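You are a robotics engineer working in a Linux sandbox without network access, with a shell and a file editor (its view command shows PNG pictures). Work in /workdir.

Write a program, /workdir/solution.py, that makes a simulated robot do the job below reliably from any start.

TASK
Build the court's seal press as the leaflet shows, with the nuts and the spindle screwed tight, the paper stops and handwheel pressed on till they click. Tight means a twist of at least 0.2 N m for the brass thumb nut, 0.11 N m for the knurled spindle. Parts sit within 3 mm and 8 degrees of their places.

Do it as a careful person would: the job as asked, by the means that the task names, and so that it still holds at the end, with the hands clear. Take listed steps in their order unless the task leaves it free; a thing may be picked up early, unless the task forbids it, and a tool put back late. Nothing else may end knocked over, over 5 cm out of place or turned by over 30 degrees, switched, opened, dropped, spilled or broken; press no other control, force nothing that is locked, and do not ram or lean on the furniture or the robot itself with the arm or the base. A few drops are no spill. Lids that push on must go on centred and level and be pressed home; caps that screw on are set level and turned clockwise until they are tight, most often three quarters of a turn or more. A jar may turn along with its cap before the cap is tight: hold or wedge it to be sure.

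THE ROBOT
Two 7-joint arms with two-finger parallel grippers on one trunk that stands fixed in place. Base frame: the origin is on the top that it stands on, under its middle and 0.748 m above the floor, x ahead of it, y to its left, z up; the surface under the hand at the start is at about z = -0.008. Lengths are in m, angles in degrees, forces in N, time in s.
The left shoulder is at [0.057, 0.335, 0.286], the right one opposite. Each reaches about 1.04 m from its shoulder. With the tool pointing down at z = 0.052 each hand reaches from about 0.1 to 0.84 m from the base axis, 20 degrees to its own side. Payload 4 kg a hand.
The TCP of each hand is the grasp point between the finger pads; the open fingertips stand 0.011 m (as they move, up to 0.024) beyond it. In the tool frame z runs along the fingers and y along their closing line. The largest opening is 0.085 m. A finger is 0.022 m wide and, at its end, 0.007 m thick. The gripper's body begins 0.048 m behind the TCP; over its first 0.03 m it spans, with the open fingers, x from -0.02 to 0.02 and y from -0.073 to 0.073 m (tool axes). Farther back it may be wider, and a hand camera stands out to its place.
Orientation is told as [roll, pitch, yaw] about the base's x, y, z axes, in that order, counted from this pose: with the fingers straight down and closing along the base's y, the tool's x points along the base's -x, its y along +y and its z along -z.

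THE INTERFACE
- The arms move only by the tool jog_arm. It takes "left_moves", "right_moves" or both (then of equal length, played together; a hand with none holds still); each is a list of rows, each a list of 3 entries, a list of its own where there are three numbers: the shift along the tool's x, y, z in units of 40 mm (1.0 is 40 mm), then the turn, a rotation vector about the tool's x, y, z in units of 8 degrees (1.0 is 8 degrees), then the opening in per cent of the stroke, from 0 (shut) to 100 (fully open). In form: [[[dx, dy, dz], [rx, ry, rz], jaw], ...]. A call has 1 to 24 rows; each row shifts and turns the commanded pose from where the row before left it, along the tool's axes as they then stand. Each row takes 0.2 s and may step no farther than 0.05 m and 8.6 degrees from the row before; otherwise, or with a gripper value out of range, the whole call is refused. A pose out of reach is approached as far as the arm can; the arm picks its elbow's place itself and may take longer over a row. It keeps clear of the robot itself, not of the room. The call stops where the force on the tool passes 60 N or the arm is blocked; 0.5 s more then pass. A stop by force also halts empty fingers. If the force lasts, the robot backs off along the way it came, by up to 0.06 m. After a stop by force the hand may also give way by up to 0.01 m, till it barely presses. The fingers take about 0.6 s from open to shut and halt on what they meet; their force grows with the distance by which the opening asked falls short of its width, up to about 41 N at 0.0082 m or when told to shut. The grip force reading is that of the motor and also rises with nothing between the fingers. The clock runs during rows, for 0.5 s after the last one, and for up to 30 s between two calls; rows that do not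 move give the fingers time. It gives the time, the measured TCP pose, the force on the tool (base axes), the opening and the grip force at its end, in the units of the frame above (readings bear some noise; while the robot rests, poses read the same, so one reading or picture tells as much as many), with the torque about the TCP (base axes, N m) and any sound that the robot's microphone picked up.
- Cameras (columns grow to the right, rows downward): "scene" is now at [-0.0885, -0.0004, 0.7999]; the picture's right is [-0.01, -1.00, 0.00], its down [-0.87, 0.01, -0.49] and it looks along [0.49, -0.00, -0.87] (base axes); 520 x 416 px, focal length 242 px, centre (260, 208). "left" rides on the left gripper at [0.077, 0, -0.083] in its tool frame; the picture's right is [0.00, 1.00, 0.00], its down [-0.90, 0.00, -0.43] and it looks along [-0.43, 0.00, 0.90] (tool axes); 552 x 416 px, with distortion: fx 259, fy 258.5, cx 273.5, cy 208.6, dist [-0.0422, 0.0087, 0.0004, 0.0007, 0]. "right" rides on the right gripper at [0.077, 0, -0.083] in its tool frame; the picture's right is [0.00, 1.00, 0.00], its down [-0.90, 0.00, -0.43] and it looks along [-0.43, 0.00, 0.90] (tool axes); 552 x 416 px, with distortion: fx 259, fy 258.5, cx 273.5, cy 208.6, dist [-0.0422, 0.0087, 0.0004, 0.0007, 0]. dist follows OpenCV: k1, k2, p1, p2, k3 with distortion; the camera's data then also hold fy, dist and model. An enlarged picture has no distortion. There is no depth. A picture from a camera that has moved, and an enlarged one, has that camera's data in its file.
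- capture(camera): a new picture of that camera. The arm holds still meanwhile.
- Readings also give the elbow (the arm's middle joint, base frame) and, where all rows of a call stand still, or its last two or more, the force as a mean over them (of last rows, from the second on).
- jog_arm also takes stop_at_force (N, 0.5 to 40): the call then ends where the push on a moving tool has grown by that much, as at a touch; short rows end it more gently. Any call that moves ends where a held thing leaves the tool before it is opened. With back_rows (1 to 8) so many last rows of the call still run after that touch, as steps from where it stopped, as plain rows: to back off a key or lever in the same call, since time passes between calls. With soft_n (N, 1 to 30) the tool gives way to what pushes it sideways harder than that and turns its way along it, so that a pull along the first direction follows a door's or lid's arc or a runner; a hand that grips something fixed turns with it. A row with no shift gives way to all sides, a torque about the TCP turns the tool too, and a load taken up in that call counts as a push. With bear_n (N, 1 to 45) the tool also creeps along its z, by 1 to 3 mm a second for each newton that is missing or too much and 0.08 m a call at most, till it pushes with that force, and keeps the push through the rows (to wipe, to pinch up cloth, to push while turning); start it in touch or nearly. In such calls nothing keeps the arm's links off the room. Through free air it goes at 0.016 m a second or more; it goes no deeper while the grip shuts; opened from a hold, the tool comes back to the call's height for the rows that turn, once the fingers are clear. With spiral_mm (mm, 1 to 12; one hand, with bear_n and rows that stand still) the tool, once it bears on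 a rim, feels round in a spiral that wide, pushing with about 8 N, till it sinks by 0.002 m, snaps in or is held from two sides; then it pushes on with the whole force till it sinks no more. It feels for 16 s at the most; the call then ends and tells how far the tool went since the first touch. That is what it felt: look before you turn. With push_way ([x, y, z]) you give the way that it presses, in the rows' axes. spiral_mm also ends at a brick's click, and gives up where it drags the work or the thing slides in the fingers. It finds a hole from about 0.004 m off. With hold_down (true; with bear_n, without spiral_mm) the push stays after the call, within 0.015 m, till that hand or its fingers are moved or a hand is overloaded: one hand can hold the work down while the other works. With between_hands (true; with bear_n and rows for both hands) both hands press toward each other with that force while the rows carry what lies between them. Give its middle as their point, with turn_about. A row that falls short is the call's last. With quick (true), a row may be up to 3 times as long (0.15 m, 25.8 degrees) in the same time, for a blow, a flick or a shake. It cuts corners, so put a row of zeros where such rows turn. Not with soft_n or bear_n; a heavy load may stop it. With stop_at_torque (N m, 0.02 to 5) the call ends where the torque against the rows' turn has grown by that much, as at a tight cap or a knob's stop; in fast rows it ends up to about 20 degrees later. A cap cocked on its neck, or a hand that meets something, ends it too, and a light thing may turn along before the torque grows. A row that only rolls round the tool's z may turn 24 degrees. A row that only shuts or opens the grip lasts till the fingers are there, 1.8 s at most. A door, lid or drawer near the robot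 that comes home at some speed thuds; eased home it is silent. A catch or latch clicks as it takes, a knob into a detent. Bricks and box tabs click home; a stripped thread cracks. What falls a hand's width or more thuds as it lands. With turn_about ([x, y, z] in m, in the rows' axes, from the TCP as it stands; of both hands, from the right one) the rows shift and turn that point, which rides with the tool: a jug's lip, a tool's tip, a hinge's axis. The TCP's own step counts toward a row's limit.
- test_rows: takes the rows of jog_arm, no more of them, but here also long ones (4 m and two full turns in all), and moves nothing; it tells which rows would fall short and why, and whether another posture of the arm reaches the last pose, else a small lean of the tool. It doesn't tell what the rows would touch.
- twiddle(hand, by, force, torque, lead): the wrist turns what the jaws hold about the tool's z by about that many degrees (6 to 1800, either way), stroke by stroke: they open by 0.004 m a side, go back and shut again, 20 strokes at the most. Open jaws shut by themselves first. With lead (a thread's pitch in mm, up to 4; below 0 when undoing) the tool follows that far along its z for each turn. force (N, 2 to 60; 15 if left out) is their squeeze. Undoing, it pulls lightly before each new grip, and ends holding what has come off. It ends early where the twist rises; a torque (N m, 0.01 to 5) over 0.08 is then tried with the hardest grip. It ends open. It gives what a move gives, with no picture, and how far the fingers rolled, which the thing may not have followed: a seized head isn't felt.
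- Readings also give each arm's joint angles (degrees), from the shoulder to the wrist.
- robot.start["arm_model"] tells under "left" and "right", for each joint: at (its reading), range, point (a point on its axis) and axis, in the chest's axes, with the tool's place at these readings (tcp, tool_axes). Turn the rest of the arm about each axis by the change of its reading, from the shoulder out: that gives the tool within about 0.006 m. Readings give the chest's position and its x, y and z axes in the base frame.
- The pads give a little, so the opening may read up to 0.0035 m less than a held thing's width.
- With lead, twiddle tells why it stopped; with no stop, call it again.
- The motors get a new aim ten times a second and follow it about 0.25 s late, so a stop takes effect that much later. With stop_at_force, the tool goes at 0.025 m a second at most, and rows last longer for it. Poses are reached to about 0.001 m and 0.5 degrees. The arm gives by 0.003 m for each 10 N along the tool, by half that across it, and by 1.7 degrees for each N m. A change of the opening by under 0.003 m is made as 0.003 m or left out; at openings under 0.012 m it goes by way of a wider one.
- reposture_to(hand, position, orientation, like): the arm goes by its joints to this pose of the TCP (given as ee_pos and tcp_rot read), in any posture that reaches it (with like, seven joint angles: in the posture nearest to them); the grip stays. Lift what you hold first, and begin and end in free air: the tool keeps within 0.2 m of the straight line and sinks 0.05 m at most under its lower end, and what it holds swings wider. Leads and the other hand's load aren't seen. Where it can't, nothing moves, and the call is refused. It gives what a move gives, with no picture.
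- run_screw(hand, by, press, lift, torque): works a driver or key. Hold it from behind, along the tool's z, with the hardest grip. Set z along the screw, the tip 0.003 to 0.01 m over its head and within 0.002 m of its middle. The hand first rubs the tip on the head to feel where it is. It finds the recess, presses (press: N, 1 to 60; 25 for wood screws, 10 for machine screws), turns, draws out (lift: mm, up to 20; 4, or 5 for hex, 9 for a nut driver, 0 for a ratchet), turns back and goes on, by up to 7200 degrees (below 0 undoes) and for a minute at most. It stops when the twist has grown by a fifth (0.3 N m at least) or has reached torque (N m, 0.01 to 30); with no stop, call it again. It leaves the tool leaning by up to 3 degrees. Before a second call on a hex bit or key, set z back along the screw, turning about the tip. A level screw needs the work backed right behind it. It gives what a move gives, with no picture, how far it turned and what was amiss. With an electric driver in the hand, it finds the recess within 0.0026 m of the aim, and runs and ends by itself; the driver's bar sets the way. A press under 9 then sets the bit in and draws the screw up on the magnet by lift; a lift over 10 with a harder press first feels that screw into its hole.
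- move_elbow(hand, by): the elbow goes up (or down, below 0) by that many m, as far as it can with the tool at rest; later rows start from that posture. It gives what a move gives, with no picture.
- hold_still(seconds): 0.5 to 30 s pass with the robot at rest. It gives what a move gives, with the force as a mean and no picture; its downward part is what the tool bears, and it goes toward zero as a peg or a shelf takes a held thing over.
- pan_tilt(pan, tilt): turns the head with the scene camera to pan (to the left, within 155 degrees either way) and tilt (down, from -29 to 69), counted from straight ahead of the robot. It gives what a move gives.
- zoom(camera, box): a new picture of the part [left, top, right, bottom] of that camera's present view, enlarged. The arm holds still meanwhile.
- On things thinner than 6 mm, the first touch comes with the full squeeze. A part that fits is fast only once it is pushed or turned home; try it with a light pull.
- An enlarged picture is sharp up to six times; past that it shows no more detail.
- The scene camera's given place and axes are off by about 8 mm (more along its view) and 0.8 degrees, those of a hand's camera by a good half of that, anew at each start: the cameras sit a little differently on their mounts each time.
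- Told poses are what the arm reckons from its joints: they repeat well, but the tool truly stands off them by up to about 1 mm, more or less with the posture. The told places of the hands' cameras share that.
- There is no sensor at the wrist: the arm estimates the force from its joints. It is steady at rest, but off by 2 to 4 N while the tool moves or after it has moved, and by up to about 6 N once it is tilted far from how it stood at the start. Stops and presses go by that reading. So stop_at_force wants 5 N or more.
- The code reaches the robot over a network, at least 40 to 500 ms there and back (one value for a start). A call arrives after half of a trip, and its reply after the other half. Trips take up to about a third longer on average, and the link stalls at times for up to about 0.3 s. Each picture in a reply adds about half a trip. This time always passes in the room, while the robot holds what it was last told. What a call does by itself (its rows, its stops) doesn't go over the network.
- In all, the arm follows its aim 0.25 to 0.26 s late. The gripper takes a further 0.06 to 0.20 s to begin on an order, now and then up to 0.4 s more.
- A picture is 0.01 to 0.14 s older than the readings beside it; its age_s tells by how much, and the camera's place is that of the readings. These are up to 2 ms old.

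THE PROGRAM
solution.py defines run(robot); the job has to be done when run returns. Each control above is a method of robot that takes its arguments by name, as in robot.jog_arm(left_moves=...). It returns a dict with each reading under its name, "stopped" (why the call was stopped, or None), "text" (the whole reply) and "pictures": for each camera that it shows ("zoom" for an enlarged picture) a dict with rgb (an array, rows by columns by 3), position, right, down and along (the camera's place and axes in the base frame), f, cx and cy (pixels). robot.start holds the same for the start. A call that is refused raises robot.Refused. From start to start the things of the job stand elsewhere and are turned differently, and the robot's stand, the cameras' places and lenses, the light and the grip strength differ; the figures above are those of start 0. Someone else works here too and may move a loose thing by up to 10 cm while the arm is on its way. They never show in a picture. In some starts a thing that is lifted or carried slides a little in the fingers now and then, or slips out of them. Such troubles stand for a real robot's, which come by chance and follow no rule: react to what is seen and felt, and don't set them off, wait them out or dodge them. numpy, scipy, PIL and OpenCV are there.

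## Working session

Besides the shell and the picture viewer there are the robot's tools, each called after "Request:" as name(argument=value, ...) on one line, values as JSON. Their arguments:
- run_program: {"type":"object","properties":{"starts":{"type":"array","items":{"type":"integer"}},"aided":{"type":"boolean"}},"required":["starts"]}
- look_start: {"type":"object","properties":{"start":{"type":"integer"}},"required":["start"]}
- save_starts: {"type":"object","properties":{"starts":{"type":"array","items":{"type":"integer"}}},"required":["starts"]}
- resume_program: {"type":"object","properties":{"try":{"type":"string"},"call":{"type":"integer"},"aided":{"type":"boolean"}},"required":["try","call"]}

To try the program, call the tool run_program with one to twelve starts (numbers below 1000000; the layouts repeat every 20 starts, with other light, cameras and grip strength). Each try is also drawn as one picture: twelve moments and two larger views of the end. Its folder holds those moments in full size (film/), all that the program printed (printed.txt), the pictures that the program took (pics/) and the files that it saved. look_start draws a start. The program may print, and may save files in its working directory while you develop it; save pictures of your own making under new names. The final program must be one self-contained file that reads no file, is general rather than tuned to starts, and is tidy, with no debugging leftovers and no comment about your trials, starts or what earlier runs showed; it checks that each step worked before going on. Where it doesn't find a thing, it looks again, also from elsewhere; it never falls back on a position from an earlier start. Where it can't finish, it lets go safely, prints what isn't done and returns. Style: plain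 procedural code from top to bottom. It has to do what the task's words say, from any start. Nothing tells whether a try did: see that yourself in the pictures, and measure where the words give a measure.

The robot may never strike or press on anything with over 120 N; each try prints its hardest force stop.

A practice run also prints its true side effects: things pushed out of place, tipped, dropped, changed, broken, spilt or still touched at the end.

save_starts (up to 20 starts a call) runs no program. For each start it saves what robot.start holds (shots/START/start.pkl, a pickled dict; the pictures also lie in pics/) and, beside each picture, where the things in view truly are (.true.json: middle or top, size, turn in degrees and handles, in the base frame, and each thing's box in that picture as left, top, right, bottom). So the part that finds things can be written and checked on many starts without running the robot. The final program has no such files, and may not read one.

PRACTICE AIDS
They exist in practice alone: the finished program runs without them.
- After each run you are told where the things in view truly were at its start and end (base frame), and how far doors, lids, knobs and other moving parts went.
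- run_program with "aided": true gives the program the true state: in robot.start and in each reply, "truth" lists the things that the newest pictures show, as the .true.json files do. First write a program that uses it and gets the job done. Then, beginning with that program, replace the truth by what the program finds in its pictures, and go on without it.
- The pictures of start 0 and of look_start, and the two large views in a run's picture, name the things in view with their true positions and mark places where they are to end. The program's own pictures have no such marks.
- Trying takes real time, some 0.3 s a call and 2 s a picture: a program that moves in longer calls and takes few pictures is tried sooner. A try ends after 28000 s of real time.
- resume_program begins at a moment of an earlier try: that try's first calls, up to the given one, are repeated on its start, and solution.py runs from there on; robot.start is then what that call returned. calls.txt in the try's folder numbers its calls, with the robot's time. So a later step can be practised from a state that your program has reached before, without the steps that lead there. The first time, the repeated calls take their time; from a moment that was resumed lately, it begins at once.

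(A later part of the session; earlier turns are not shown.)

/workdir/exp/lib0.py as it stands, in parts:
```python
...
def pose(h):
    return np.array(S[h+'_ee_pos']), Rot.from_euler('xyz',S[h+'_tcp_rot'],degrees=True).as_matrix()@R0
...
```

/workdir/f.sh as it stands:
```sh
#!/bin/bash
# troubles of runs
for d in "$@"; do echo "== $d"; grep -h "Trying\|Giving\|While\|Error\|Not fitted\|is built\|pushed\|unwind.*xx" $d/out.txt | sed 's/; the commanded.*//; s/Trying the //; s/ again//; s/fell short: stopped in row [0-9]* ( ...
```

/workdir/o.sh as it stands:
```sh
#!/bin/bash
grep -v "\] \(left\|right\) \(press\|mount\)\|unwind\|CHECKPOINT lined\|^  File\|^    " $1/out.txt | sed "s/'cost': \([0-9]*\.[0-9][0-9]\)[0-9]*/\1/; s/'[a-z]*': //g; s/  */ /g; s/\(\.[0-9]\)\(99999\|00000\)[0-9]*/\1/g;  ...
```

Request:
run_program(starts=[41,42,43,44,47,48,49,51,52,56,57,59], aided=true)

```text
start 41: the program ran to its end; ended at 2335 s after 916 calls; force stops 0; side effects: none; picture: runs/023_start41/film.png
truly, at the start (base frame, m): red counter die middle [0.252, 0.169, 0.012], turned -96.0 degrees; brass seal die middle [0.38, -0.064, 0.028], turned 100.0 degrees; steel guide bar middle [0.425, 0.18, 0.018], turned -96.0 degrees; green bridge middle [0.383, -0.197, 0.021], turned -96.0 degrees; long black pillar middle [0.36, 0.231, 0.024], turned 11.0 degrees; short brass pillar middle [0.353, 0.095, 0.018], turned -5.0 degrees; long black pillar middle [0.376, -0.294, 0.024], turned 34.0 degrees; short brass pillar middle [0.221, -0.312, 0.018], turned -153.0 degrees; brass thumb nut middle [0.34, 0.329, 0.013], turned 96.0 degrees; white paper stop middle [0.258, 0.298, 0.012], turned 9.0 degrees; brass thumb nut middle [0.432, -0.263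, 0.005], turned 129.0 degrees; white paper stop middle [0.25, -0.257, 0.012], turned -148.0 degrees; knurled spindle middle [0.316, 0.221, 0.019], turned 96.0 degrees; black handwheel middle [0.303, -0.143, 0.013], turned -96.0 degrees; seal press leaflet middle [0.552, -0.025, 0.128], turned -96.0 degrees; seal press base middle [0.299, 0.003, 0.059], turned -96.0 degrees
truly, at the end (base frame, m): red counter die middle [0.299, 0.003, 0.027], turned -88.0 degrees; brass seal die middle [0.299, 0.003, 0.056], turned 109.0 degrees; steel guide bar middle [0.299, 0.004, 0.061], turned -97.0 degrees; green bridge middle [0.299, 0.004, 0.097], turned -96.0 degrees; long black pillar middle [0.304, 0.055, 0.039], turned -25.0 degrees; short brass pillar middle [0.305, 0.055, 0.077], turned 33.0 degrees; long black pillar middle [0.293, -0.048, 0.039], turned 87.0 degrees; short brass pillar middle [0.293, -0.049, 0.077], turned -65.0 degrees; brass thumb nut middle [0.305, 0.055, 0.108], turned 109.0 degrees; white paper stop middle [0.335, 0.025, 0.026], turned -68.0 degrees; brass thumb nut middle [0.293, -0.048, 0.108], turned 154.0 degrees; white paper stop middle [0.329, -0.026, 0.026], turned 160.0 degrees; knurled spindle middle [0.299, 0.004, 0.104], turned -171.0 degrees; black handwheel middle [0.299, 0.004, 0.126], turned -86.0 degrees; seal press leaflet middle [0.552, -0.025, 0.128], turned -96.0 degrees

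start 42: the program ran to its end; ended at 1714 s after 705 calls; force stops 0; side effects: none; picture: runs/023_start42/film.png
truly, at the start (base frame, m): red counter die middle [0.351, 0.148, 0.01], turned -33.0 degrees; brass seal die middle [0.422, -0.114, 0.027], turned -155.0 degrees; steel guide bar middle [0.462, 0.109, 0.016], turned -97.0 degrees; green bridge middle [0.418, -0.268, 0.02], turned -97.0 degrees; long black pillar middle [0.328, 0.219, 0.022], turned 32.0 degrees; short brass pillar middle [0.387, 0.094, 0.016], turned 84.0 degrees; long black pillar middle [0.4, -0.397, 0.022], turned -176.0 degrees; short brass pillar middle [0.474, -0.343, 0.003], turned -96.0 degrees; brass thumb nut middle [0.371, 0.259, 0.011], turned -68.0 degrees; white paper stop middle [0.363, 0.214, 0.011], turned -150.0 degrees; brass thumb nut middle [0.345, -0.363, 0.011], turned 53.0 degrees; white paper stop middle [0.364, -0.458, 0.001], turned -100.0 degrees; knurled spindle middle [0.38, 0.044, 0.017], turned 159.0 degrees; black handwheel middle [0.277, -0.209, 0.012], turned -119.0 degrees; seal press leaflet middle [0.589, -0.097, 0.127], turned -97.0 degrees; seal press base middle [0.336, -0.068, 0.057], turned -97.0 degrees
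truly, at the end (base frame, m): red counter die middle [0.336, -0.069, 0.026], turned -100.0 degrees; brass seal die middle [0.336, -0.068, 0.055], turned -148.0 degrees; steel guide bar middle [0.336, -0.069, 0.06], turned -97.0 degrees; green bridge middle [0.336, -0.069, 0.095], turned -97.0 degrees; long black pillar middle [0.341, -0.017, 0.038], turned 25.0 degrees; short brass pillar middle [0.342, -0.017, 0.076], turned -20.0 degrees; long black pillar middle [0.33, -0.12, 0.038], turned -123.0 degrees; short brass pillar middle [0.33, -0.12, 0.076], turned 5.0 degrees; brass thumb nut middle [0.342, -0.017, 0.107], turned -82.0 degrees; white paper stop middle [0.371, -0.046, 0.024], turned -160.0 degrees; brass thumb nut middle [0.33, -0.12, 0.107], turned -80.0 degrees; white paper stop middle [0.366, -0.098, 0.026], turned 74.0 degrees; knurled spindle middle [0.336, -0.069, 0.103], turned -60.0 degrees; black handwheel middle [0.336, -0.069, 0.125], turned -95.0 degrees; seal press leaflet middle [0.589, -0.097, 0.127], turned -97.0 degrees

start 43: the program ran to its end; ended at 1618 s after 623 calls; force stops 0; side effects: none; picture: runs/023_start43/film.png
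truly, at the start (base frame, m): red counter die middle [0.381, 0.006, 0.011], turned 15.0 degrees; brass seal die middle [0.215, -0.136, 0.027], turned -89.0 degrees; steel guide bar middle [0.377, 0.218, 0.017], turned -89.0 degrees; green bridge middle [0.386, -0.162, 0.02], turned -89.0 degrees; long black pillar middle [0.328, 0.288, 0.023], turned 75.0 degrees; short brass pillar middle [0.27, 0.189, 0.017], turned 89.0 degrees; long black pillar middle [0.391, -0.286, 0.023], turned 140.0 degrees; short brass pillar middle [0.185, -0.293, 0.017], turned -34.0 degrees; brass thumb nut middle [0.25, 0.345, 0.012], turned -177.0 degrees; white paper stop middle [0.268, 0.308, 0.011], turned -71.0 degrees; brass thumb nut middle [0.275, -0.294, 0.012], turned 40.0 degrees; white paper stop middle [0.338, -0.205, 0.011], turned 56.0 degrees; knurled spindle middle [0.326, 0.135, 0.018], turned -64.0 degrees; black handwheel middle [0.3, -0.119, 0.012], turned -89.0 degrees; seal press leaflet middle [0.531, 0.032, 0.127], turned -89.0 degrees; seal press base middle [0.276, 0.026, 0.058], turned -89.0 degrees
truly, at the end (base frame, m): red counter die middle [0.276, 0.025, 0.026], turned -29.0 degrees; brass seal die middle [0.277, 0.026, 0.055], turned -71.0 degrees; steel guide bar middle [0.277, 0.026, 0.06], turned -89.0 degrees; green bridge middle [0.277, 0.026, 0.096], turned -89.0 degrees; long black pillar middle [0.275, 0.077, 0.038], turned 75.0 degrees; short brass pillar middle [0.275, 0.077, 0.076], turned 16.0 degrees; long black pillar middle [0.278, -0.027, 0.038], turned -173.0 degrees; brass thumb nut middle [0.275, 0.078, 0.107], turned 24.0 degrees; white paper stop middle [0.31, 0.0, 0.025], turned -158.0 degrees; brass thumb nut middle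 [0.278, -0.026, 0.107], turned 41.0 degrees; white paper stop middle [0.309, 0.052, 0.025], turned 121.0 degrees; knurled spindle middle [0.277, 0.026, 0.103], turned 31.0 degrees; black handwheel middle [0.277, 0.026, 0.125], turned -88.0 degrees; seal press leaflet middle [0.531, 0.032, 0.127], turned -89.0 degrees

start 44: the program ran to its end; ended at 1638 s after 654 calls; force stops 0; side effects: none; picture: runs/023_start44/film.png
truly, at the start (base frame, m): red counter die middle [0.216, 0.213, 0.014], turned 160.0 degrees; brass seal die middle [0.177, -0.092, 0.03], turned -91.0 degrees; steel guide bar middle [0.355, 0.254, 0.02], turned -91.0 degrees; green bridge middle [0.333, -0.004, 0.015], turned -94.0 degrees; long black pillar middle [0.317, 0.31, 0.026], turned -42.0 degrees; short brass pillar middle [0.27, 0.165, 0.02], turned 91.0 degrees; long black pillar middle [0.311, -0.211, 0.026], turned 26.0 degrees; short brass pillar middle [0.349, -0.248, 0.02], turned 132.0 degrees; brass thumb nut middle [0.399, 0.306, 0.015], turned -15.0 degrees; white paper stop middle [0.236, 0.381, 0.014], turned 10.0 degrees; brass thumb nut middle [0.238, -0.188, 0.015], turned 86.0 degrees; white paper stop middle [0.218, -0.247, 0.014], turned -159.0 degrees; knurled spindle middle [0.273, 0.237, 0.021], turned -39.0 degrees; black handwheel middle [0.262, -0.079, 0.015], turned -91.0 degrees; seal press leaflet middle [0.5, 0.06, 0.13], turned -91.0 degrees; seal press base middle [0.246, 0.066, 0.061], turned -91.0 degrees
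truly, at the end (base frame, m): red counter die middle [0.245, 0.066, 0.029], turned -156.0 degrees; brass seal die middle [0.246, 0.066, 0.058], turned -77.0 degrees; steel guide bar middle [0.245, 0.066, 0.063], turned -91.0 degrees; green bridge middle [0.245, 0.067, 0.099], turned -91.0 degrees; long black pillar middle [0.247, 0.118, 0.041], turned -89.0 degrees; short brass pillar middle [0.246, 0.118, 0.079], turned 89.0 degrees; brass thumb nut middle [0.247, 0.118, 0.11], turned -74.0 degrees; white paper stop middle [0.279, 0.092, 0.028], turned -76.0 degrees; brass thumb nut middle [0.244, 0.014, 0.11], turned 92.0 degrees; knurled spindle middle [0.245, 0.067, 0.106], turned -151.0 degrees; black handwheel middle [0.245, 0.067, 0.128], turned -94.0 degrees; seal press leaflet middle [0.5, 0.06, 0.13], turned -91.0 degrees

start 47: the program ran to its end; ended at 1501 s after 596 calls; force stops 0; side effects: none; picture: runs/023_start47/film.png
truly, at the start (base frame, m): red counter die middle [0.462, 0.06, 0.011], turned 87.0 degrees; brass seal die middle [0.455, -0.041, 0.027], turned -157.0 degrees; steel guide bar middle [0.427, 0.212, 0.017], turned -84.0 degrees; green bridge middle [0.466, -0.166, 0.02], turned -84.0 degrees; long black pillar middle [0.361, 0.252, 0.023], turned -52.0 degrees; short brass pillar middle [0.416, 0.047, 0.017], turned 86.0 degrees; long black pillar middle [0.355, -0.344, 0.004], turned -2.0 degrees; short brass pillar middle [0.451, -0.269, 0.017], turned -164.0 degrees; brass thumb nut middle [0.414, 0.307, 0.012], turned -62.0 degrees; white paper stop middle [0.363, 0.289, 0.011], turned 57.0 degrees; brass thumb nut middle [0.35, -0.271, 0.012], turned 42.0 degrees; white paper stop middle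 [0.43, -0.26, 0.011], turned -159.0 degrees; knurled spindle middle [0.405, -0.138, 0.018], turned -132.0 degrees; black handwheel middle [0.298, -0.123, 0.013], turned 167.0 degrees; seal press base middle [0.342, 0.012, 0.058], turned -84.0 degrees; seal press leaflet middle [0.596, 0.038, 0.127], turned -84.0 degrees
truly, at the end (base frame, m): red counter die middle [0.342, 0.012, 0.027], turned 37.0 degrees; brass seal die middle [0.343, 0.012, 0.055], turned -136.0 degrees; steel guide bar middle [0.342, 0.011, 0.061], turned -85.0 degrees; green bridge middle [0.342, 0.012, 0.096], turned -85.0 degrees; long black pillar middle [0.337, 0.064, 0.039], turned -76.0 degrees; short brass pillar middle [0.337, 0.064, 0.077], turned 91.0 degrees; long black pillar middle [0.347, -0.039, 0.039], turned -67.0 degrees; short brass pillar middle [0.348, -0.04, 0.077], turned -129.0 degrees; brass thumb nut middle [0.337, 0.064, 0.108], turned -114.0 degrees; white paper stop middle [0.372, 0.041, 0.025], turned 175.0 degrees; brass thumb nut middle [0.347, -0.04, 0.108], turned 31.0 degrees; white paper stop middle [0.378, -0.011, 0.025], turned 1.0 degrees; knurled spindle middle [0.342, 0.012, 0.104], turned 80.0 degrees; black handwheel middle [0.342, 0.012, 0.126], turned 173.0 degrees

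start 48: the program ran to its end; ended at 1571 s after 644 calls; force stops 0; side effects: none; picture: runs/023_start48/film.png
truly, at the start (base frame, m): red counter die middle [0.217, 0.164, 0.011], turned 112.0 degrees; brass seal die middle [0.172, -0.156, 0.027], turned 76.0 degrees; steel guide bar middle [0.357, 0.181, 0.017], turned -90.0 degrees; green bridge middle [0.357, -0.199, 0.02], turned -90.0 degrees; long black pillar middle [0.295, 0.264, 0.023], turned 118.0 degrees; short brass pillar middle [0.356, 0.071, 0.017], turned -171.0 degrees; long black pillar middle [0.303, -0.241, 0.023], turned -69.0 degrees; short brass pillar middle [0.254, -0.249, 0.017], turned 147.0 degrees; brass thumb nut middle [0.237, 0.271, 0.012], turned 57.0 degrees; white paper stop middle [0.331, 0.273, 0.011], turned -31.0 degrees; brass thumb nut middle [0.194, -0.269, 0.012], turned 4.0 degrees; knurled spindle middle [0.304, 0.174, 0.018], turned 140.0 degrees; black handwheel middle [0.272, -0.154, 0.013], turned -90.0 degrees; seal press leaflet middle [0.507, -0.009, 0.128], turned -90.0 degrees; seal press base middle [0.252, -0.009, 0.058], turned -90.0 degrees; seal press board middle [0.267, -0.009, 0.013], turned -90.0 degrees
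truly, at the end (base frame, m): red counter die middle [0.253, -0.009, 0.027], turned 128.0 degrees; brass seal die middle [0.253, -0.01, 0.055], turned 91.0 degrees; steel guide bar middle [0.253, -0.01, 0.061], turned -90.0 degrees; green bridge middle [0.252, -0.009, 0.096], turned -91.0 degrees; short brass pillar middle [0.252, 0.043, 0.077], turned 175.0 degrees; long black pillar middle [0.252, -0.061, 0.039], turned -70.0 degrees; short brass pillar middle [0.252, -0.061, 0.077], turned 161.0 degrees; brass thumb nut middle [0.252, 0.043, 0.108], turned 104.0 degrees; white paper stop middle [0.285, 0.017, 0.025], turned 120.0 degrees; brass thumb nut middle [0.252, -0.061, 0.108], turned -88.0 degrees; white paper stop middle [0.285, -0.035, 0.025], turned 137.0 degrees; knurled spindle middle [0.252, -0.009, 0.104], turned -43.0 degrees; black handwheel middle [0.252, -0.009, 0.126], turned -91.0 degrees

start 49: the program ran to its end; ended at 1615 s after 627 calls; force stops 0; side effects: none; picture: runs/023_start49/film.png
truly, at the start (base frame, m): red counter die middle [0.369, 0.158, 0.016], turned 36.0 degrees; brass seal die middle [0.29, -0.25, 0.032], turned 75.0 degrees; steel guide bar middle [0.448, 0.151, 0.022], turned -92.0 degrees; green bridge middle [0.398, -0.16, 0.017], turned -1.0 degrees; long black pillar middle [0.246, 0.292, 0.028], turned -40.0 degrees; short brass pillar middle [0.257, 0.004, 0.022], turned 159.0 degrees; long black pillar middle [0.223, -0.302, 0.028], turned -162.0 degrees; short brass pillar middle [0.387, -0.258, 0.022], turned -30.0 degrees; brass thumb nut middle [0.485, 0.268, 0.017], turned 154.0 degrees; brass thumb nut middle [0.44, -0.365, 0.017], turned -46.0 degrees; white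 paper stop middle [0.242, -0.398, 0.006], turned -58.0 degrees; knurled spindle middle [0.398, 0.09, 0.023], turned 151.0 degrees; black handwheel middle [0.452, 0.022, 0.017], turned -89.0 degrees; seal press leaflet middle [0.589, -0.045, 0.132], turned -92.0 degrees; seal press base middle [0.335, -0.034, 0.063], turned -92.0 degrees; seal press board middle [0.35, -0.035, 0.018], turned -92.0 degrees
truly, at the end (base frame, m): red counter die middle [0.335, -0.035, 0.032], turned 4.0 degrees; brass seal die middle [0.334, -0.035, 0.06], turned 102.0 degrees; steel guide bar middle [0.335, -0.035, 0.066], turned -93.0 degrees; green bridge middle [0.335, -0.034, 0.101], turned 87.0 degrees; long black pillar middle [0.337, 0.018, 0.044], turned -98.0 degrees; long black pillar middle [0.332, -0.087, 0.044], turned -66.0 degrees; short brass pillar middle [0.332, -0.086, 0.082], turned -3.0 degrees; brass thumb nut middle [0.337, 0.018, 0.113], turned 107.0 degrees; white paper stop middle [0.369, -0.01, 0.036], turned -88.0 degrees; brass thumb nut middle [0.332, -0.086, 0.113], turned -11.0 degrees; white paper stop middle [0.367, -0.062, 0.03], turned -61.0 degrees; knurled spindle middle [0.335, -0.034, 0.109], turned 96.0 degrees; black handwheel middle [0.335, -0.034, 0.131], turned -91.0 degrees; seal press leaflet middle [0.589, -0.045, 0.132], turned -92.0 degrees

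start 51: the program ran to its end; ended at 1619 s after 613 calls; force stops 0; side effects: none; picture: runs/023_start51/film.png
truly, at the start (base frame, m): red counter die middle [0.354, -0.083, 0.006], turned 19.0 degrees; brass seal die middle [0.191, -0.176, 0.023], turned -97.0 degrees; steel guide bar middle [0.401, 0.176, 0.012], turned -97.0 degrees; green bridge middle [0.357, -0.201, 0.016], turned -97.0 degrees; long black pillar middle [0.233, 0.366, -0.001], turned 170.0 degrees; short brass pillar middle [0.353, 0.092, 0.012], turned 158.0 degrees; long black pillar middle [0.193, -0.247, 0.018], turned 143.0 degrees; short brass pillar middle [0.208, -0.304, 0.012], turned 58.0 degrees; brass thumb nut middle [0.362, 0.263, 0.007], turned -52.0 degrees; white paper stop middle [0.411, 0.296, 0.007], turned 121.0 degrees; brass thumb nut middle [0.273, -0.323, 0.007], turned 68.0 degrees; white paper stop middle [0.315, -0.268, 0.007], turned -98.0 degrees; knurled spindle middle [0.404, 0.025, 0.013], turned -84.0 degrees; black handwheel middle [0.278, -0.147, 0.008], turned -97.0 degrees; seal press leaflet middle [0.528, -0.029, 0.123], turned -97.0 degrees; seal press base middle [0.275, 0.0, 0.053], turned -97.0 degrees
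truly, at the end (base frame, m): red counter die middle [0.275, 0.0, 0.022], turned 57.0 degrees; brass seal die middle [0.275, 0.0, 0.051], turned -73.0 degrees; steel guide bar middle [0.275, 0.0, 0.056], turned -96.0 degrees; green bridge middle [0.275, -0.001, 0.091], turned -97.0 degrees; long black pillar middle [0.268, -0.052, 0.034], turned 19.0 degrees; short brass pillar middle [0.281, 0.051, 0.072], turned 137.0 degrees; long black pillar middle [0.281, 0.051, 0.034], turned 15.0 degrees; short brass pillar middle [0.269, -0.052, 0.072], turned 70.0 degrees; brass thumb nut middle [0.281, 0.051, 0.103], turned -65.0 degrees; white paper stop middle [0.31, 0.022, 0.02], turned -81.0 degrees; brass thumb nut middle [0.269, -0.052, 0.103], turned 16.0 degrees; white paper stop middle [0.304, -0.03, 0.02], turned -167.0 degrees; knurled spindle middle [0.275, -0.001, 0.099], turned -169.0 degrees; black handwheel middle [0.275, -0.001, 0.121], turned -87.0 degrees; seal press leaflet middle [0.528, -0.029, 0.123], turned -97.0 degrees

start 52: the program ran to its end; ended at 1526 s after 595 calls; force stops 0; side effects: none; picture: runs/023_start52/film.png
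truly, at the start (base frame, m): red counter die middle [0.377, 0.187, 0.012], turned 110.0 degrees; brass seal die middle [0.249, -0.197, 0.029], turned 119.0 degrees; steel guide bar middle [0.425, 0.165, 0.018], turned -97.0 degrees; green bridge middle [0.379, -0.212, 0.022], turned -97.0 degrees; long black pillar middle [0.497, 0.236, 0.006], turned 83.0 degrees; short brass pillar middle [0.367, 0.083, 0.018], turned 68.0 degrees; long black pillar middle [0.183, -0.284, 0.024], turned -163.0 degrees; short brass pillar middle [0.342, -0.376, 0.006], turned -10.0 degrees; brass thumb nut middle [0.406, 0.32, 0.006], turned -174.0 degrees; white paper stop middle [0.286, 0.351, 0.003], turned 60.0 degrees; brass thumb nut middle [0.258, -0.266, 0.013], turned -179.0 degrees; white paper stop middle [0.24, -0.32, 0.013], turned 53.0 degrees; knurled spindle middle [0.199, -0.108, 0.019], turned 129.0 degrees; black handwheel middle [0.395, -0.049, 0.014], turned 84.0 degrees; seal press leaflet middle [0.555, -0.018, 0.129], turned -97.0 degrees; seal press base middle [0.297, -0.01, 0.06], turned -97.0 degrees
truly, at the end (base frame, m): red counter die middle [0.298, -0.01, 0.028], turned 43.0 degrees; brass seal die middle [0.298, -0.011, 0.057], turned 142.0 degrees; steel guide bar middle [0.298, -0.011, 0.062], turned -96.0 degrees; green bridge middle [0.297, -0.01, 0.098], turned -97.0 degrees; long black pillar middle [0.291, -0.062, 0.04], turned -138.0 degrees; short brass pillar middle [0.303, 0.042, 0.078], turned 47.0 degrees; short brass pillar middle [0.291, -0.062, 0.078], turned -152.0 degrees; brass thumb nut middle [0.291, -0.062, 0.109], turned 33.0 degrees; white paper stop middle [0.333, 0.012, 0.026], turned 110.0 degrees; brass thumb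 nut middle [0.304, 0.041, 0.109], turned -170.0 degrees; white paper stop middle [0.327, -0.04, 0.026], turned -177.0 degrees; black handwheel middle [0.297, -0.01, 0.127], turned 91.0 degrees

start 56: the program ran to its end; ended at 1761 s after 716 calls; force stops 0; side effects: none; picture: runs/023_start56/film.png
truly, at the start (base frame, m): red counter die middle [0.381, 0.019, 0.016], turned -85.0 degrees; brass seal die middle [0.236, -0.129, 0.032], turned 85.0 degrees; steel guide bar middle [0.39, 0.159, 0.022], turned -94.0 degrees; green bridge middle [0.364, -0.19, 0.025], turned 103.0 degrees; long black pillar middle [0.346, 0.214, 0.028], turned -148.0 degrees; short brass pillar middle [0.261, 0.191, 0.022], turned 68.0 degrees; long black pillar middle [0.15, -0.275, 0.028], turned 48.0 degrees; short brass pillar middle [0.43, -0.307, 0.009], turned 89.0 degrees; brass thumb nut middle [0.26, 0.289, 0.017], turned 7.0 degrees; white paper stop middle [0.37, 0.25, 0.016], turned -7.0 degrees; brass thumb nut middle [0.238, -0.331, 0.017], turned -131.0 degrees; white paper stop middle [0.163, -0.372, 0.006], turned -35.0 degrees; knurled spindle middle [0.346, 0.127, 0.023], turned -102.0 degrees; black handwheel middle [0.365, -0.077, 0.018], turned 179.0 degrees; seal press leaflet middle [0.526, -0.042, 0.132], turned -94.0 degrees; seal press base middle [0.272, -0.023, 0.063], turned -94.0 degrees
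truly, at the end (base frame, m): red counter die middle [0.271, -0.024, 0.032], turned -134.0 degrees; brass seal die middle [0.271, -0.024, 0.06], turned 96.0 degrees; steel guide bar middle [0.271, -0.024, 0.066], turned -94.0 degrees; green bridge middle [0.271, -0.023, 0.101], turned 86.0 degrees; long black pillar middle [0.275, 0.028, 0.044], turned -167.0 degrees; long black pillar middle [0.268, -0.076, 0.044], turned 98.0 degrees; short brass pillar middle [0.268, -0.075, 0.082], turned -32.0 degrees; brass thumb nut middle [0.275, 0.028, 0.113], turned -24.0 degrees; white paper stop middle [0.306, 0.0, 0.03], turned -80.0 degrees; brass thumb nut middle [0.268, -0.075, 0.113], turned 16.0 degrees; white paper stop middle [0.302, -0.052, 0.03], turned 63.0 degrees; knurled spindle middle [0.271, -0.023, 0.109], turned -86.0 degrees; black handwheel middle [0.271, -0.023, 0.131], turned -170.0 degrees; seal press leaflet middle [0.526, -0.042, 0.132], turned -94.0 degrees

start 57: the program ran to its end; ended at 1573 s after 578 calls; force stops 0; side effects: none; picture: runs/023_start57/film.png
truly, at the start (base frame, m): red counter die middle [0.303, 0.279, 0.008], turned 116.0 degrees; brass seal die middle [0.44, 0.122, 0.024], turned -122.0 degrees; steel guide bar middle [0.441, 0.297, 0.014], turned -89.0 degrees; green bridge middle [0.448, -0.083, 0.017], turned -89.0 degrees; long black pillar middle [0.358, 0.352, 0.02], turned -11.0 degrees; short brass pillar middle [0.329, 0.205, 0.014], turned 165.0 degrees; long black pillar middle [0.363, -0.245, 0.001], turned 5.0 degrees; short brass pillar middle [0.471, -0.176, 0.014], turned -161.0 degrees; brass thumb nut middle [0.364, 0.445, 0.003], turned 148.0 degrees; white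 paper stop middle [0.306, 0.387, 0.008], turned 55.0 degrees; brass thumb nut middle [0.398, -0.117, 0.009], turned -92.0 degrees; white paper stop middle [0.308, -0.138, 0.008], turned -91.0 degrees; knurled spindle middle [0.455, 0.061, 0.015], turned 19.0 degrees; black handwheel middle [0.313, -0.062, 0.01], turned 127.0 degrees; seal press base middle [0.34, 0.105, 0.055], turned -89.0 degrees; seal press board middle [0.355, 0.106, 0.01], turned -89.0 degrees
truly, at the end (base frame, m): red counter die middle [0.34, 0.106, 0.024], turned 132.0 degrees; brass seal die middle [0.341, 0.105, 0.052], turned -136.0 degrees; steel guide bar middle [0.34, 0.105, 0.058], turned -89.0 degrees; green bridge middle [0.34, 0.105, 0.093], turned -89.0 degrees; long black pillar middle [0.339, 0.158, 0.036], turned -108.0 degrees; short brass pillar middle [0.339, 0.158, 0.074], turned 150.0 degrees; brass thumb nut middle [0.341, 0.053, 0.105], turned 1.0 degrees; white paper stop middle [0.373, 0.132, 0.022], turned -74.0 degrees; brass thumb nut middle [0.339, 0.157, 0.105], turned -81.0 degrees; white paper stop middle [0.373, 0.08, 0.022], turned -135.0 degrees; knurled spindle middle [0.34, 0.105, 0.101], turned -68.0 degrees; black handwheel middle [0.34, 0.105, 0.123], turned 143.0 degrees; seal press leaflet middle [0.594, 0.11, 0.125], turned -89.0 degrees; seal press base middle [0.34, 0.105, 0.055], turned -89.0 degrees; seal press board middle [0.355, 0.106, 0.01], turned -89.0 degrees

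start 59: the program ran to its end; ended at 1844 s after 685 calls; force stops 0; side effects: none; picture: runs/023_start59/film.png
truly, at the start (base frame, m): red counter die middle [0.239, 0.116, 0.008], turned 20.0 degrees; brass seal die middle [0.42, -0.043, 0.025], turned 3.0 degrees; steel guide bar middle [0.411, 0.176, 0.014], turned -92.0 degrees; green bridge middle [0.398, -0.204, 0.018], turned -92.0 degrees; long black pillar middle [0.445, 0.271, 0.02], turned -21.0 degrees; short brass pillar middle [0.334, 0.166, 0.014], turned -80.0 degrees; long black pillar middle [0.185, -0.301, 0.02], turned 33.0 degrees; short brass pillar middle [0.335, -0.281, 0.014], turned -40.0 degrees; brass thumb nut middle [0.361, 0.315, 0.009], turned -19.0 degrees; white paper stop middle [0.316, 0.223, 0.009], turned -127.0 degrees; brass thumb nut middle [0.186, -0.345, 0.004], turned -10.0 degrees; knurled spindle middle [0.408, 0.023, 0.015], turned 89.0 degrees; black handwheel middle [0.314, -0.156, 0.01], turned -92.0 degrees; seal press leaflet middle [0.554, -0.019, 0.125], turned -92.0 degrees; seal press base middle [0.3, -0.01, 0.056], turned -92.0 degrees; seal press board middle [0.315, -0.011, 0.01], turned -92.0 degrees
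truly, at the end (base frame, m): red counter die middle [0.3, -0.011, 0.024], turned 32.0 degrees; brass seal die middle [0.301, -0.01, 0.053], turned 16.0 degrees; steel guide bar middle [0.3, -0.011, 0.058], turned -92.0 degrees; green bridge middle [0.3, -0.011, 0.094], turned -92.0 degrees; long black pillar middle [0.302, 0.041, 0.036], turned -55.0 degrees; short brass pillar middle [0.302, 0.042, 0.074], turned -175.0 degrees; long black pillar middle [0.298, -0.062, 0.036], turned 131.0 degrees; short brass pillar middle [0.298, -0.062, 0.074], turned -43.0 degrees; brass thumb nut middle [0.302, 0.041, 0.105], turned -2.0 degrees; white paper stop middle [0.334, 0.014, 0.023], turned -178.0 degrees; brass thumb nut middle [0.298, -0.062, 0.105], turned 43.0 degrees; white paper stop middle [0.332, -0.038, 0.023], turned 153.0 degrees; knurled spindle middle [0.3, -0.011, 0.101], turned -72.0 degrees; black handwheel middle [0.3, -0.011, 0.123], turned -94.0 degrees
```

```bash
cd /workdir; sed -i 's/\\|pushed//; s/unwind.\*xx/stuck/' f.sh; ./f.sh runs/023* | sed 's/stopped in row [0-9]* ([a-z ]*): //'; grep -h pattern runs/023*/out.txt | cut -d' ' -f4- | tr '\n' ' '
```

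```text
== runs/023_start41
[456 1012s] thumb nut: the thumb nut has moved.
[479 1061s] thumb nut: the held thing left the tool
[559 1238s] thumb nut: the thumb nut cannot be turned upright.
[596 1310s] stuck right
[600 1326s] thumb nut: the right hand finds no clear way.
[600 1326s] stuck right
[604 1344s] thumb nut: the right hand finds no clear way.
[604 1344s] stuck right
[608 1361s] thumb nut: the right hand finds no clear way.
[608 1361s] stuck right
[612 1379s] thumb nut: the right hand finds no clear way.
[612 1379s] stuck right
[616 1396s] thumb nut: the right hand finds no clear way.
[616 1396s] stuck right
[620 1413s] thumb nut: the right hand finds no clear way.
[697 1582s] thumb nut: the thumb nut cannot be turned upright.
[764 1721s] thumb nut: the held thing left the tool
[916 2335s] The seal press is built.
== runs/023_start42
[180 329s] seal die: the seal die is not where it was seen.
[315 565s] brass pillar: the held thing left the tool
[338 611s] brass pillar: the held thing left the tool
[533 1104s] thumb nut: the held thing left the tool
[547 1123s] thumb nut: the thumb nut is not where it was seen.
[705 1714s] The seal press is built.
== runs/023_start43
[184 353s] seal die: the seal die is not where it was seen.
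[623 1618s] The seal press is built.
== runs/023_start44
[102 209s] paper stop: the arm was blocked (upper arm on something outside)
[122 256s] paper stop: the paper stop has moved.
[258 487s] black pillar: the arm was blocked (upper arm on something outside)
[259 489s] black pillar: the arm was blocked (upper arm on something outside)
[260 490s] black pillar: the arm was blocked
[654 1638s] The seal press is built.
== runs/023_start47
[596 1501s] The seal press is built.
== runs/023_start48
[283 509s] guide bar: the held thing left the tool
[546 1246s] spindle: the held thing left the tool
[644 1571s] The seal press is built.
== runs/023_start49
[516 1237s] spindle: the arm was blocked
[517 1241s] spindle: the arm was blocked (upper arm on something outside)
[518 1243s] spindle: the arm was blocked (upper arm on something outside)
[519 1246s] stuck right
[627 1615s] The seal press is built.
== runs/023_start51
[613 1619s] The seal press is built.
== runs/023_start52
[595 1526s] The seal press is built.
== runs/023_start56
[192 361s] seal die: the held thing left the tool
[210 397s] seal die: the held thing left the tool
[450 788s] thumb nut: the thumb nut has moved.
[514 1055s] thumb nut: the held thing left the tool
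[626 1449s] spindle: the spindle does not go down.
[716 1761s] The seal press is built.
== runs/023_start57
[578 1572s] The seal press is built.
== runs/023_start59
[229 468s] black pillar: the black pillar has moved.
[296 613s] guide bar: the fingers missed the guide bar.
[315 654s] guide bar: the fingers missed the guide bar.
[363 752s] brass pillar: the held thing left the tool
[685 1844s] The seal press is built.
[0.113, 0.147] [0.098, 0.083] [-0.009, 0.211] [0.158, 0.147] [0.085, 0.15] [0.052, 0.119] [0.111, 0.284] [0.071, 0.102] [0.071, 0.159] [0.003, 0.191] [0.04, 0.156] [0.152, 0.219] [0.112, 0.189] 
```

```bash
cd /workdir && grep -H "seat paper stop" runs/023*/out.txt | sed 's/runs.023_start//; s/.out.txt//; s/  */ /g; s/seat paper stop//' | awk '{print}' | cut -c1-120 | grep "^41\|^42\|^49\|^43"; ./o.sh runs/023_start49 | sed -n 3,16p | cut -c1-170
```

```text
41:[81 177s]  0.71 0.6 [ 0.09 0.43 2.84 -0.64 0.29 -0. ] TRUE err [0.5 0.4 0.6] tilt 1
41:[89 190s]  0.71 0.63 [-0.13 0.59 0.87 -0.76 -0.15 0. ] TRUE err [0.3 0.6 0.6] tilt 0
41:[132 277s]  0.65 0.52 [-0.2 -0. -0.92 -0.07 -0.08 0. ] TRUE err [-0.6 -0.6 -1.2] tilt 0
42:[99 204s]  0.57 0.4 [-0.43 0.15 0.19 -0.8 -1.08 0. ] TRUE err [-0.3 0.4 -0.5] tilt 2
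42:[141 276s]  0.65 0.52 [-0.28 -0.2 1.14 -0.24 -1.02 -0. ] TRUE err [-0.9 -0.7 -1.1] tilt 1
43:[83 175s]  0.6 0.46 [ 0.01 0.19 2.91 -0.25 -0.49 -0. ] TRUE err [ 0.4 -0.6 -0.2] tilt 1
43:[91 188s]  0.59 0.52 [ 0. 0.12 0.23 0.22 -0.24 -0. ] TRUE err [ 0.4 0.4 -0.8] tilt 0
43:[137 283s]  0.62 0.5 [-0.85 0.18 2.72 0.17 -1.6 0. ] TRUE err [-0.4 0.1 -1.3] tilt 1
43:[145 296s]  0.56 0.45 [-0.28 0.07 -0.22 -0.08 -0.55 0. ] TRUE err [ 0. -0. -1.2] tilt 0
49:[99 212s]  0.67 0.5 [-0.53 -0.01 4.38 -0.34 -0.48 0. ] TRUE err [-1.2 -0.1 -2.5] tilt 0
49:[138 286s]  0.65 0.5 [-0.85 0.02 0.94 0.15 -0.97 -0. ] TRUE err [-1.3 0.6 -1.8] tilt 1
49:[146 299s]  0.62 0.47 [-0.49 -0.1 -0.58 0.05 0.05 -0. ] TRUE err [-1. 0.5 -1.3] tilt 0
[52 115s] inspect left paper stop 0.5 lean 90.0 moved [0.52 0.06 1.48] settle [0. 0. 1.48] TRUE err [0.2 0.2 0.9] tilt 90
[52 115s] grasp {4.71, 'left', 'set down', 28.0, 40.0} [-0. -1. 0. 7. -5. 20.96] tilt 30
[55 122s] last look 0.68 [0.52 0.53 -0. -0. -0. -0.17]
[59 127s] hold 0.69 [0.36 -0.01 1.19 -0. 0. 0. ] o 27.9 TRUE err [0.2 0.4 0.2] tilt 90
[59 127s] set down [0. -0. -1. 291.52 108.68 37.57] lean 90
[70 152s] inspect left paper stop 0.56 lean 90.9 moved [0.4 -1.46 0.56] settle [0. 0. 0.6] TRUE err [-0.2 -0.2 0.1] tilt 90
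[70 152s] grasp {1.70, 'left', 'pass on', 6.0, 18.0} [-0.99 0. 0.13 -20.88 0. 22.74] tilt 8
[73 160s] last look 0.61 [0.03 0.28 -0.01 -0. 0. -0.22]
[77 165s] hold 0.52 [-0.08 0.01 -0.18 -0. 0.89 -0. ] o 5.8 TRUE err [-0. -0.4 0.4] tilt 91
[77 165s] passing at [-0. -0.87 -0.5 380. 180. 130. ] [-0. 0.62 -0.78] 0.41
[80 176s] hold 0.6 [0.04 -0.02 0.04 -0. -0.1 -0.01] o 5.8 TRUE err [0.5 1. -0.5] tilt 38
[83 183s] passing 0.47 [0.53 -1.17 0.44 -0.01 -0.79 -0.11] o 5.8 TRUE err [-0.5 0.6 -1.7] tilt 38
[89 196s] hold 0.59 [-0.34 -0.19 -0.39 -0.05 0.99 0. ] o 12.7 TRUE err [-0.3 1.4 -1. ] tilt 38
[92 202s] press right 0.68 [-0.21 -0.13 0.14 -0. -0. -0.01]
```

```bash
cd /workdir && cat > l.sh <<'EOF'
#!/bin/bash
# l.sh run from to : condensed log
awk -v a=$2 -v b=$3 '/^[0-9]/{n=$1} n>=a&&n<=b' runs/$1/log.txt | grep -v "^[0-9]* zoom" | sed "s/ M\[[^]]*\]//; s/jog_arm//; s/'[a-z]*_moves': //; s/'//g; s/  */ /g; s/\[ /[/g; s/; the commanded pose.*//; s/the force on the tool changed by as much as was asked/FORCE/; s/stopped in row \([0-9]*\) ([a-z ]*)/row\1/; s/ g=[0-9.]*//; s/, / /g" | grep -v "# short\|# Trying" | cut -c1-${4:-230}
EOF
chmod +x l.sh; ./l.sh 023_start49 93 99 | sed 's/ sw=.* e=[^]]*\]//'; grep -h "^9[4-8] " runs/023_start49/log.txt | grep -o "heard.*" ; echo; ./l.sh 023_start49 513 520; echo; ./l.sh 023_start44 100 103;  ./l.sh 023_start44 256 261
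```

```text
 # hold 0.56 [-0.01 0.02 0.23 -0.01 -1.92 -0. ] o 12.7 TRUE err [-1.6 0.2 -1.5] tilt 2
94 t=204.6 {5} | r [368.2 -9.9 68.2] [-0.1 1.1 177.6] F[0.1 1.0 0.4] o=12.7
95 t=206.6 {6 stop_at_force: 9} | r [367.8 -9.5 55.8] [-0.2 1.1 177.6] F[-0.9 2.8 0.4] o=12.7 >> heard: snap / row6: FORCE
 # slid -1.63 [-0.9 2.8 0.4] True
96 t=208.2 {1} | r [368.1 -10. 59.7] [-0.3 0.9 177.7] F[-4.4 2.2 -0.9] o=12.7
97 t=210.1 {1} | r [368. -9.9 57.8] [0.2 1.0 177.7] F[-0.1 0.3 0.7] o=21.7
98 t=211.8 {5} | r [370.2 -10.6 102.6] [0.0 -1.0 177.7] F[0.3 0.3 0.0] o=21.7
 # seat paper stop 0.67 0.5 [-0.53 -0.01 4.38 -0.34 -0.48 0. ] TRUE err [-1.2 -0.1 -2.5] tilt 0
 # CHECKPOINT paper stop
heard: snap / stopped in row 6 (right hand): the force on the tool changed by as much as was asked; the commanded pose now lies on the row's line, as far along as the tool got

513 t=1226.6 {7} | r [372.6 94.3 102.4] [0.0 -37.6 -35.0] F[-2.4 1.7 -1.2] o=11.2 sw=0 q=[74 50 2 82 38 67 51] e=[152 -22 557]
 # hold 0.41 [0.72 0.19 0.96 0.03 -0.45 0.05] o 11.2 TRUE err [-0.3 0.1 -0.2] tilt 90
 # passing at [0. 1. -0. 380. -180. 130.] [-0. -0.6 -0.8] 0.65
515 t=1234.0 {24} | r [381.2 -192.5 319.6] [16.4 -32.2 0.0] F[-0.7 0.2 -0.2] o=11.2 sw=29 q=[77 -26 37 130 34 39 126] e=[27 -507 666]
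516 t=1237.3 {21} | r [380.5 -181.1 320.8] [38.3 -80.3 44.2] F[2.1 -2.1 0.5] o=11.2 sw=165 q=[137 -123 19 129 66 81 176] e=[324 -566 58] >> the right upper arm leant on something up to 26 N / row11: the arm was blocked
 # set down [0.3 -0.52 -0.8 377.88 -281.25 43.02] lean 90
517 t=1240.8 {24} | r [378.4 -205.2 274.1] [38.8 -49.0 22.4] F[1.1 -0.4 0.5] o=11.2 sw=150 q=[128 -104 27 136 69 85 133] e=[317 -648 187] >> the right upper arm leant on something up to 66 N / hardest press of base trunk or arm so
 # set down [-0. -0.6 -0.8 392.44 -287.13 43.02] lean 90
518 t=1242.7 {24} | r [378.7 -208.5 270.2] [34.9 -50.0 26.9] F[0.7 -0.2 0.6] o=11.2 sw=150 q=[128 -104 27 136 69 86 137] e=[317 -648 187] >> the right upper arm leant on something up to 69 N / hardest press of base trunk or arm so
 # set down [0.16 0.58 -0.8 405.04 -346.95 43.02] lean 90
519 t=1245.7 {12} | r [397.2 -308.7 149.4] [7.3 -42.5 63.9] F[-0.4 0.0 1.4] o=11.2 sw=161 q=[131 -120 22 126 70 118 175] e=[302 -604 78] >> right hand out of reach approached as far as the arm can: row 7 (row 7: joint 6 7 at its e
 # stuck right
520 t=1246.6 move_elbow {by: 0.3} | r [397.3 -308.3 149.9] [7.3 -42.5 63.9] F[-0.2 0.1 1.3] o=11.2 sw=161 q=[131 -120 22 126 70 118 175] e=[303 -604 78] >> right hand out of reach approached as far as the arm can: row 1 / hardest 

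100 t=201.6 {6} | r [238.7 -242.8 83.6] [0.1 -15.0 -160.1] F[2.1 -0.6 -0.6] o=6.1 sw=9 q=[10 24 -18 135 9 37 -16] e=[228 -307 671]
 # hold 0.57 [0.25 -0.05 1.34 -0. 0.58 -0.01] o 6.1000000000000005 TRUE err [-1.2 0.2 -0.6] tilt 90
 # passing at [0. 0.87 -0.5 380. -180. 130. ] [0. -0.71 -0.7 ] 0.5
102 t=208.7 {19} | r [381.8 -179.1 133.2] [-1.7 -59.2 92.4] F[3.6 -2.3 -0.9] o=6.1 sw=15 q=[-35 44 -21 126 -57 52 -19] e=[297 -501 589] >> the right upper arm leant on something up to 82 N / hardest press of base trunk or arm so f
 # set down [0.07 -0.26 -0.96 146.95 23.91 34.54] lean 90
103 t=218.9 {24} | r [189.2 -12.1 114. ] [2.5 -1.0 -109.4] F[2.3 -0.4 -2.5] o=6.1 sw=5 q=[63 23 -9 121 10 38 -8] e=[138 -188 674] >> hardest press of base trunk or arm so far: 81 N
 # hold 0.67 [-0.24 -0.1 0.35 0.01 0.54 -0. ] o 18.8 TRUE err [-0.2 -0.3 -0.2] tilt 75
257 t=485.6 {24} | r [381.9 -215.6 217.3] [-77.7 -66.7 172.1] F[4.1 -2.5 -1.6] o=33.6 sw=-13 q=[-17 52 18 118 -60 103 20] e=[376 -433 544] >> hardest press of base trunk or arm so far: 81 N
258 t=487.2 {7} | r [381.1 -217.9 217.3] [-163.8 -77.6 -104.6] F[2.5 -1.6 -1.3] o=33.6 sw=-1 q=[-28 64 2 115 -59 104 4] e=[392 -514 468] >> the right upper arm leant on something up to 23 N / hardest press of base trunk or arm so 
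259 t=488.6 {24} | r [378.9 -211.1 215.4] [-153.1 -78.0 -114.1] F[4.0 -2.0 0.4] o=33.6 sw=1 q=[-28 64 1 115 -58 102 5] e=[389 -514 472] >> the right upper arm leant on something up to 51 N / hardest press of base trunk or arm so f
260 t=489.9 {24} | r [377.7 -208.4 234.4] [-152.2 -78.1 -114.9] F[3.1 -2.7 -1.1] o=33.6 sw=2 q=[-29 61 -1 116 -58 101 3] e=[378 -514 492] >> the right upper arm leant on something up to 24 N / hardest press of base trunk or arm so
261 t=496.3 {24} | r [451.1 -383.7 329.2] [-0.1 0.1 -149.7] F[2.5 0.7 -0.2] o=33.6 sw=0 q=[-8 12 0 89 0 79 38] e=[144 -347 698] >> the right upper arm leant on something up to 4 N / hardest press of base trunk or arm so far: 81 N
```

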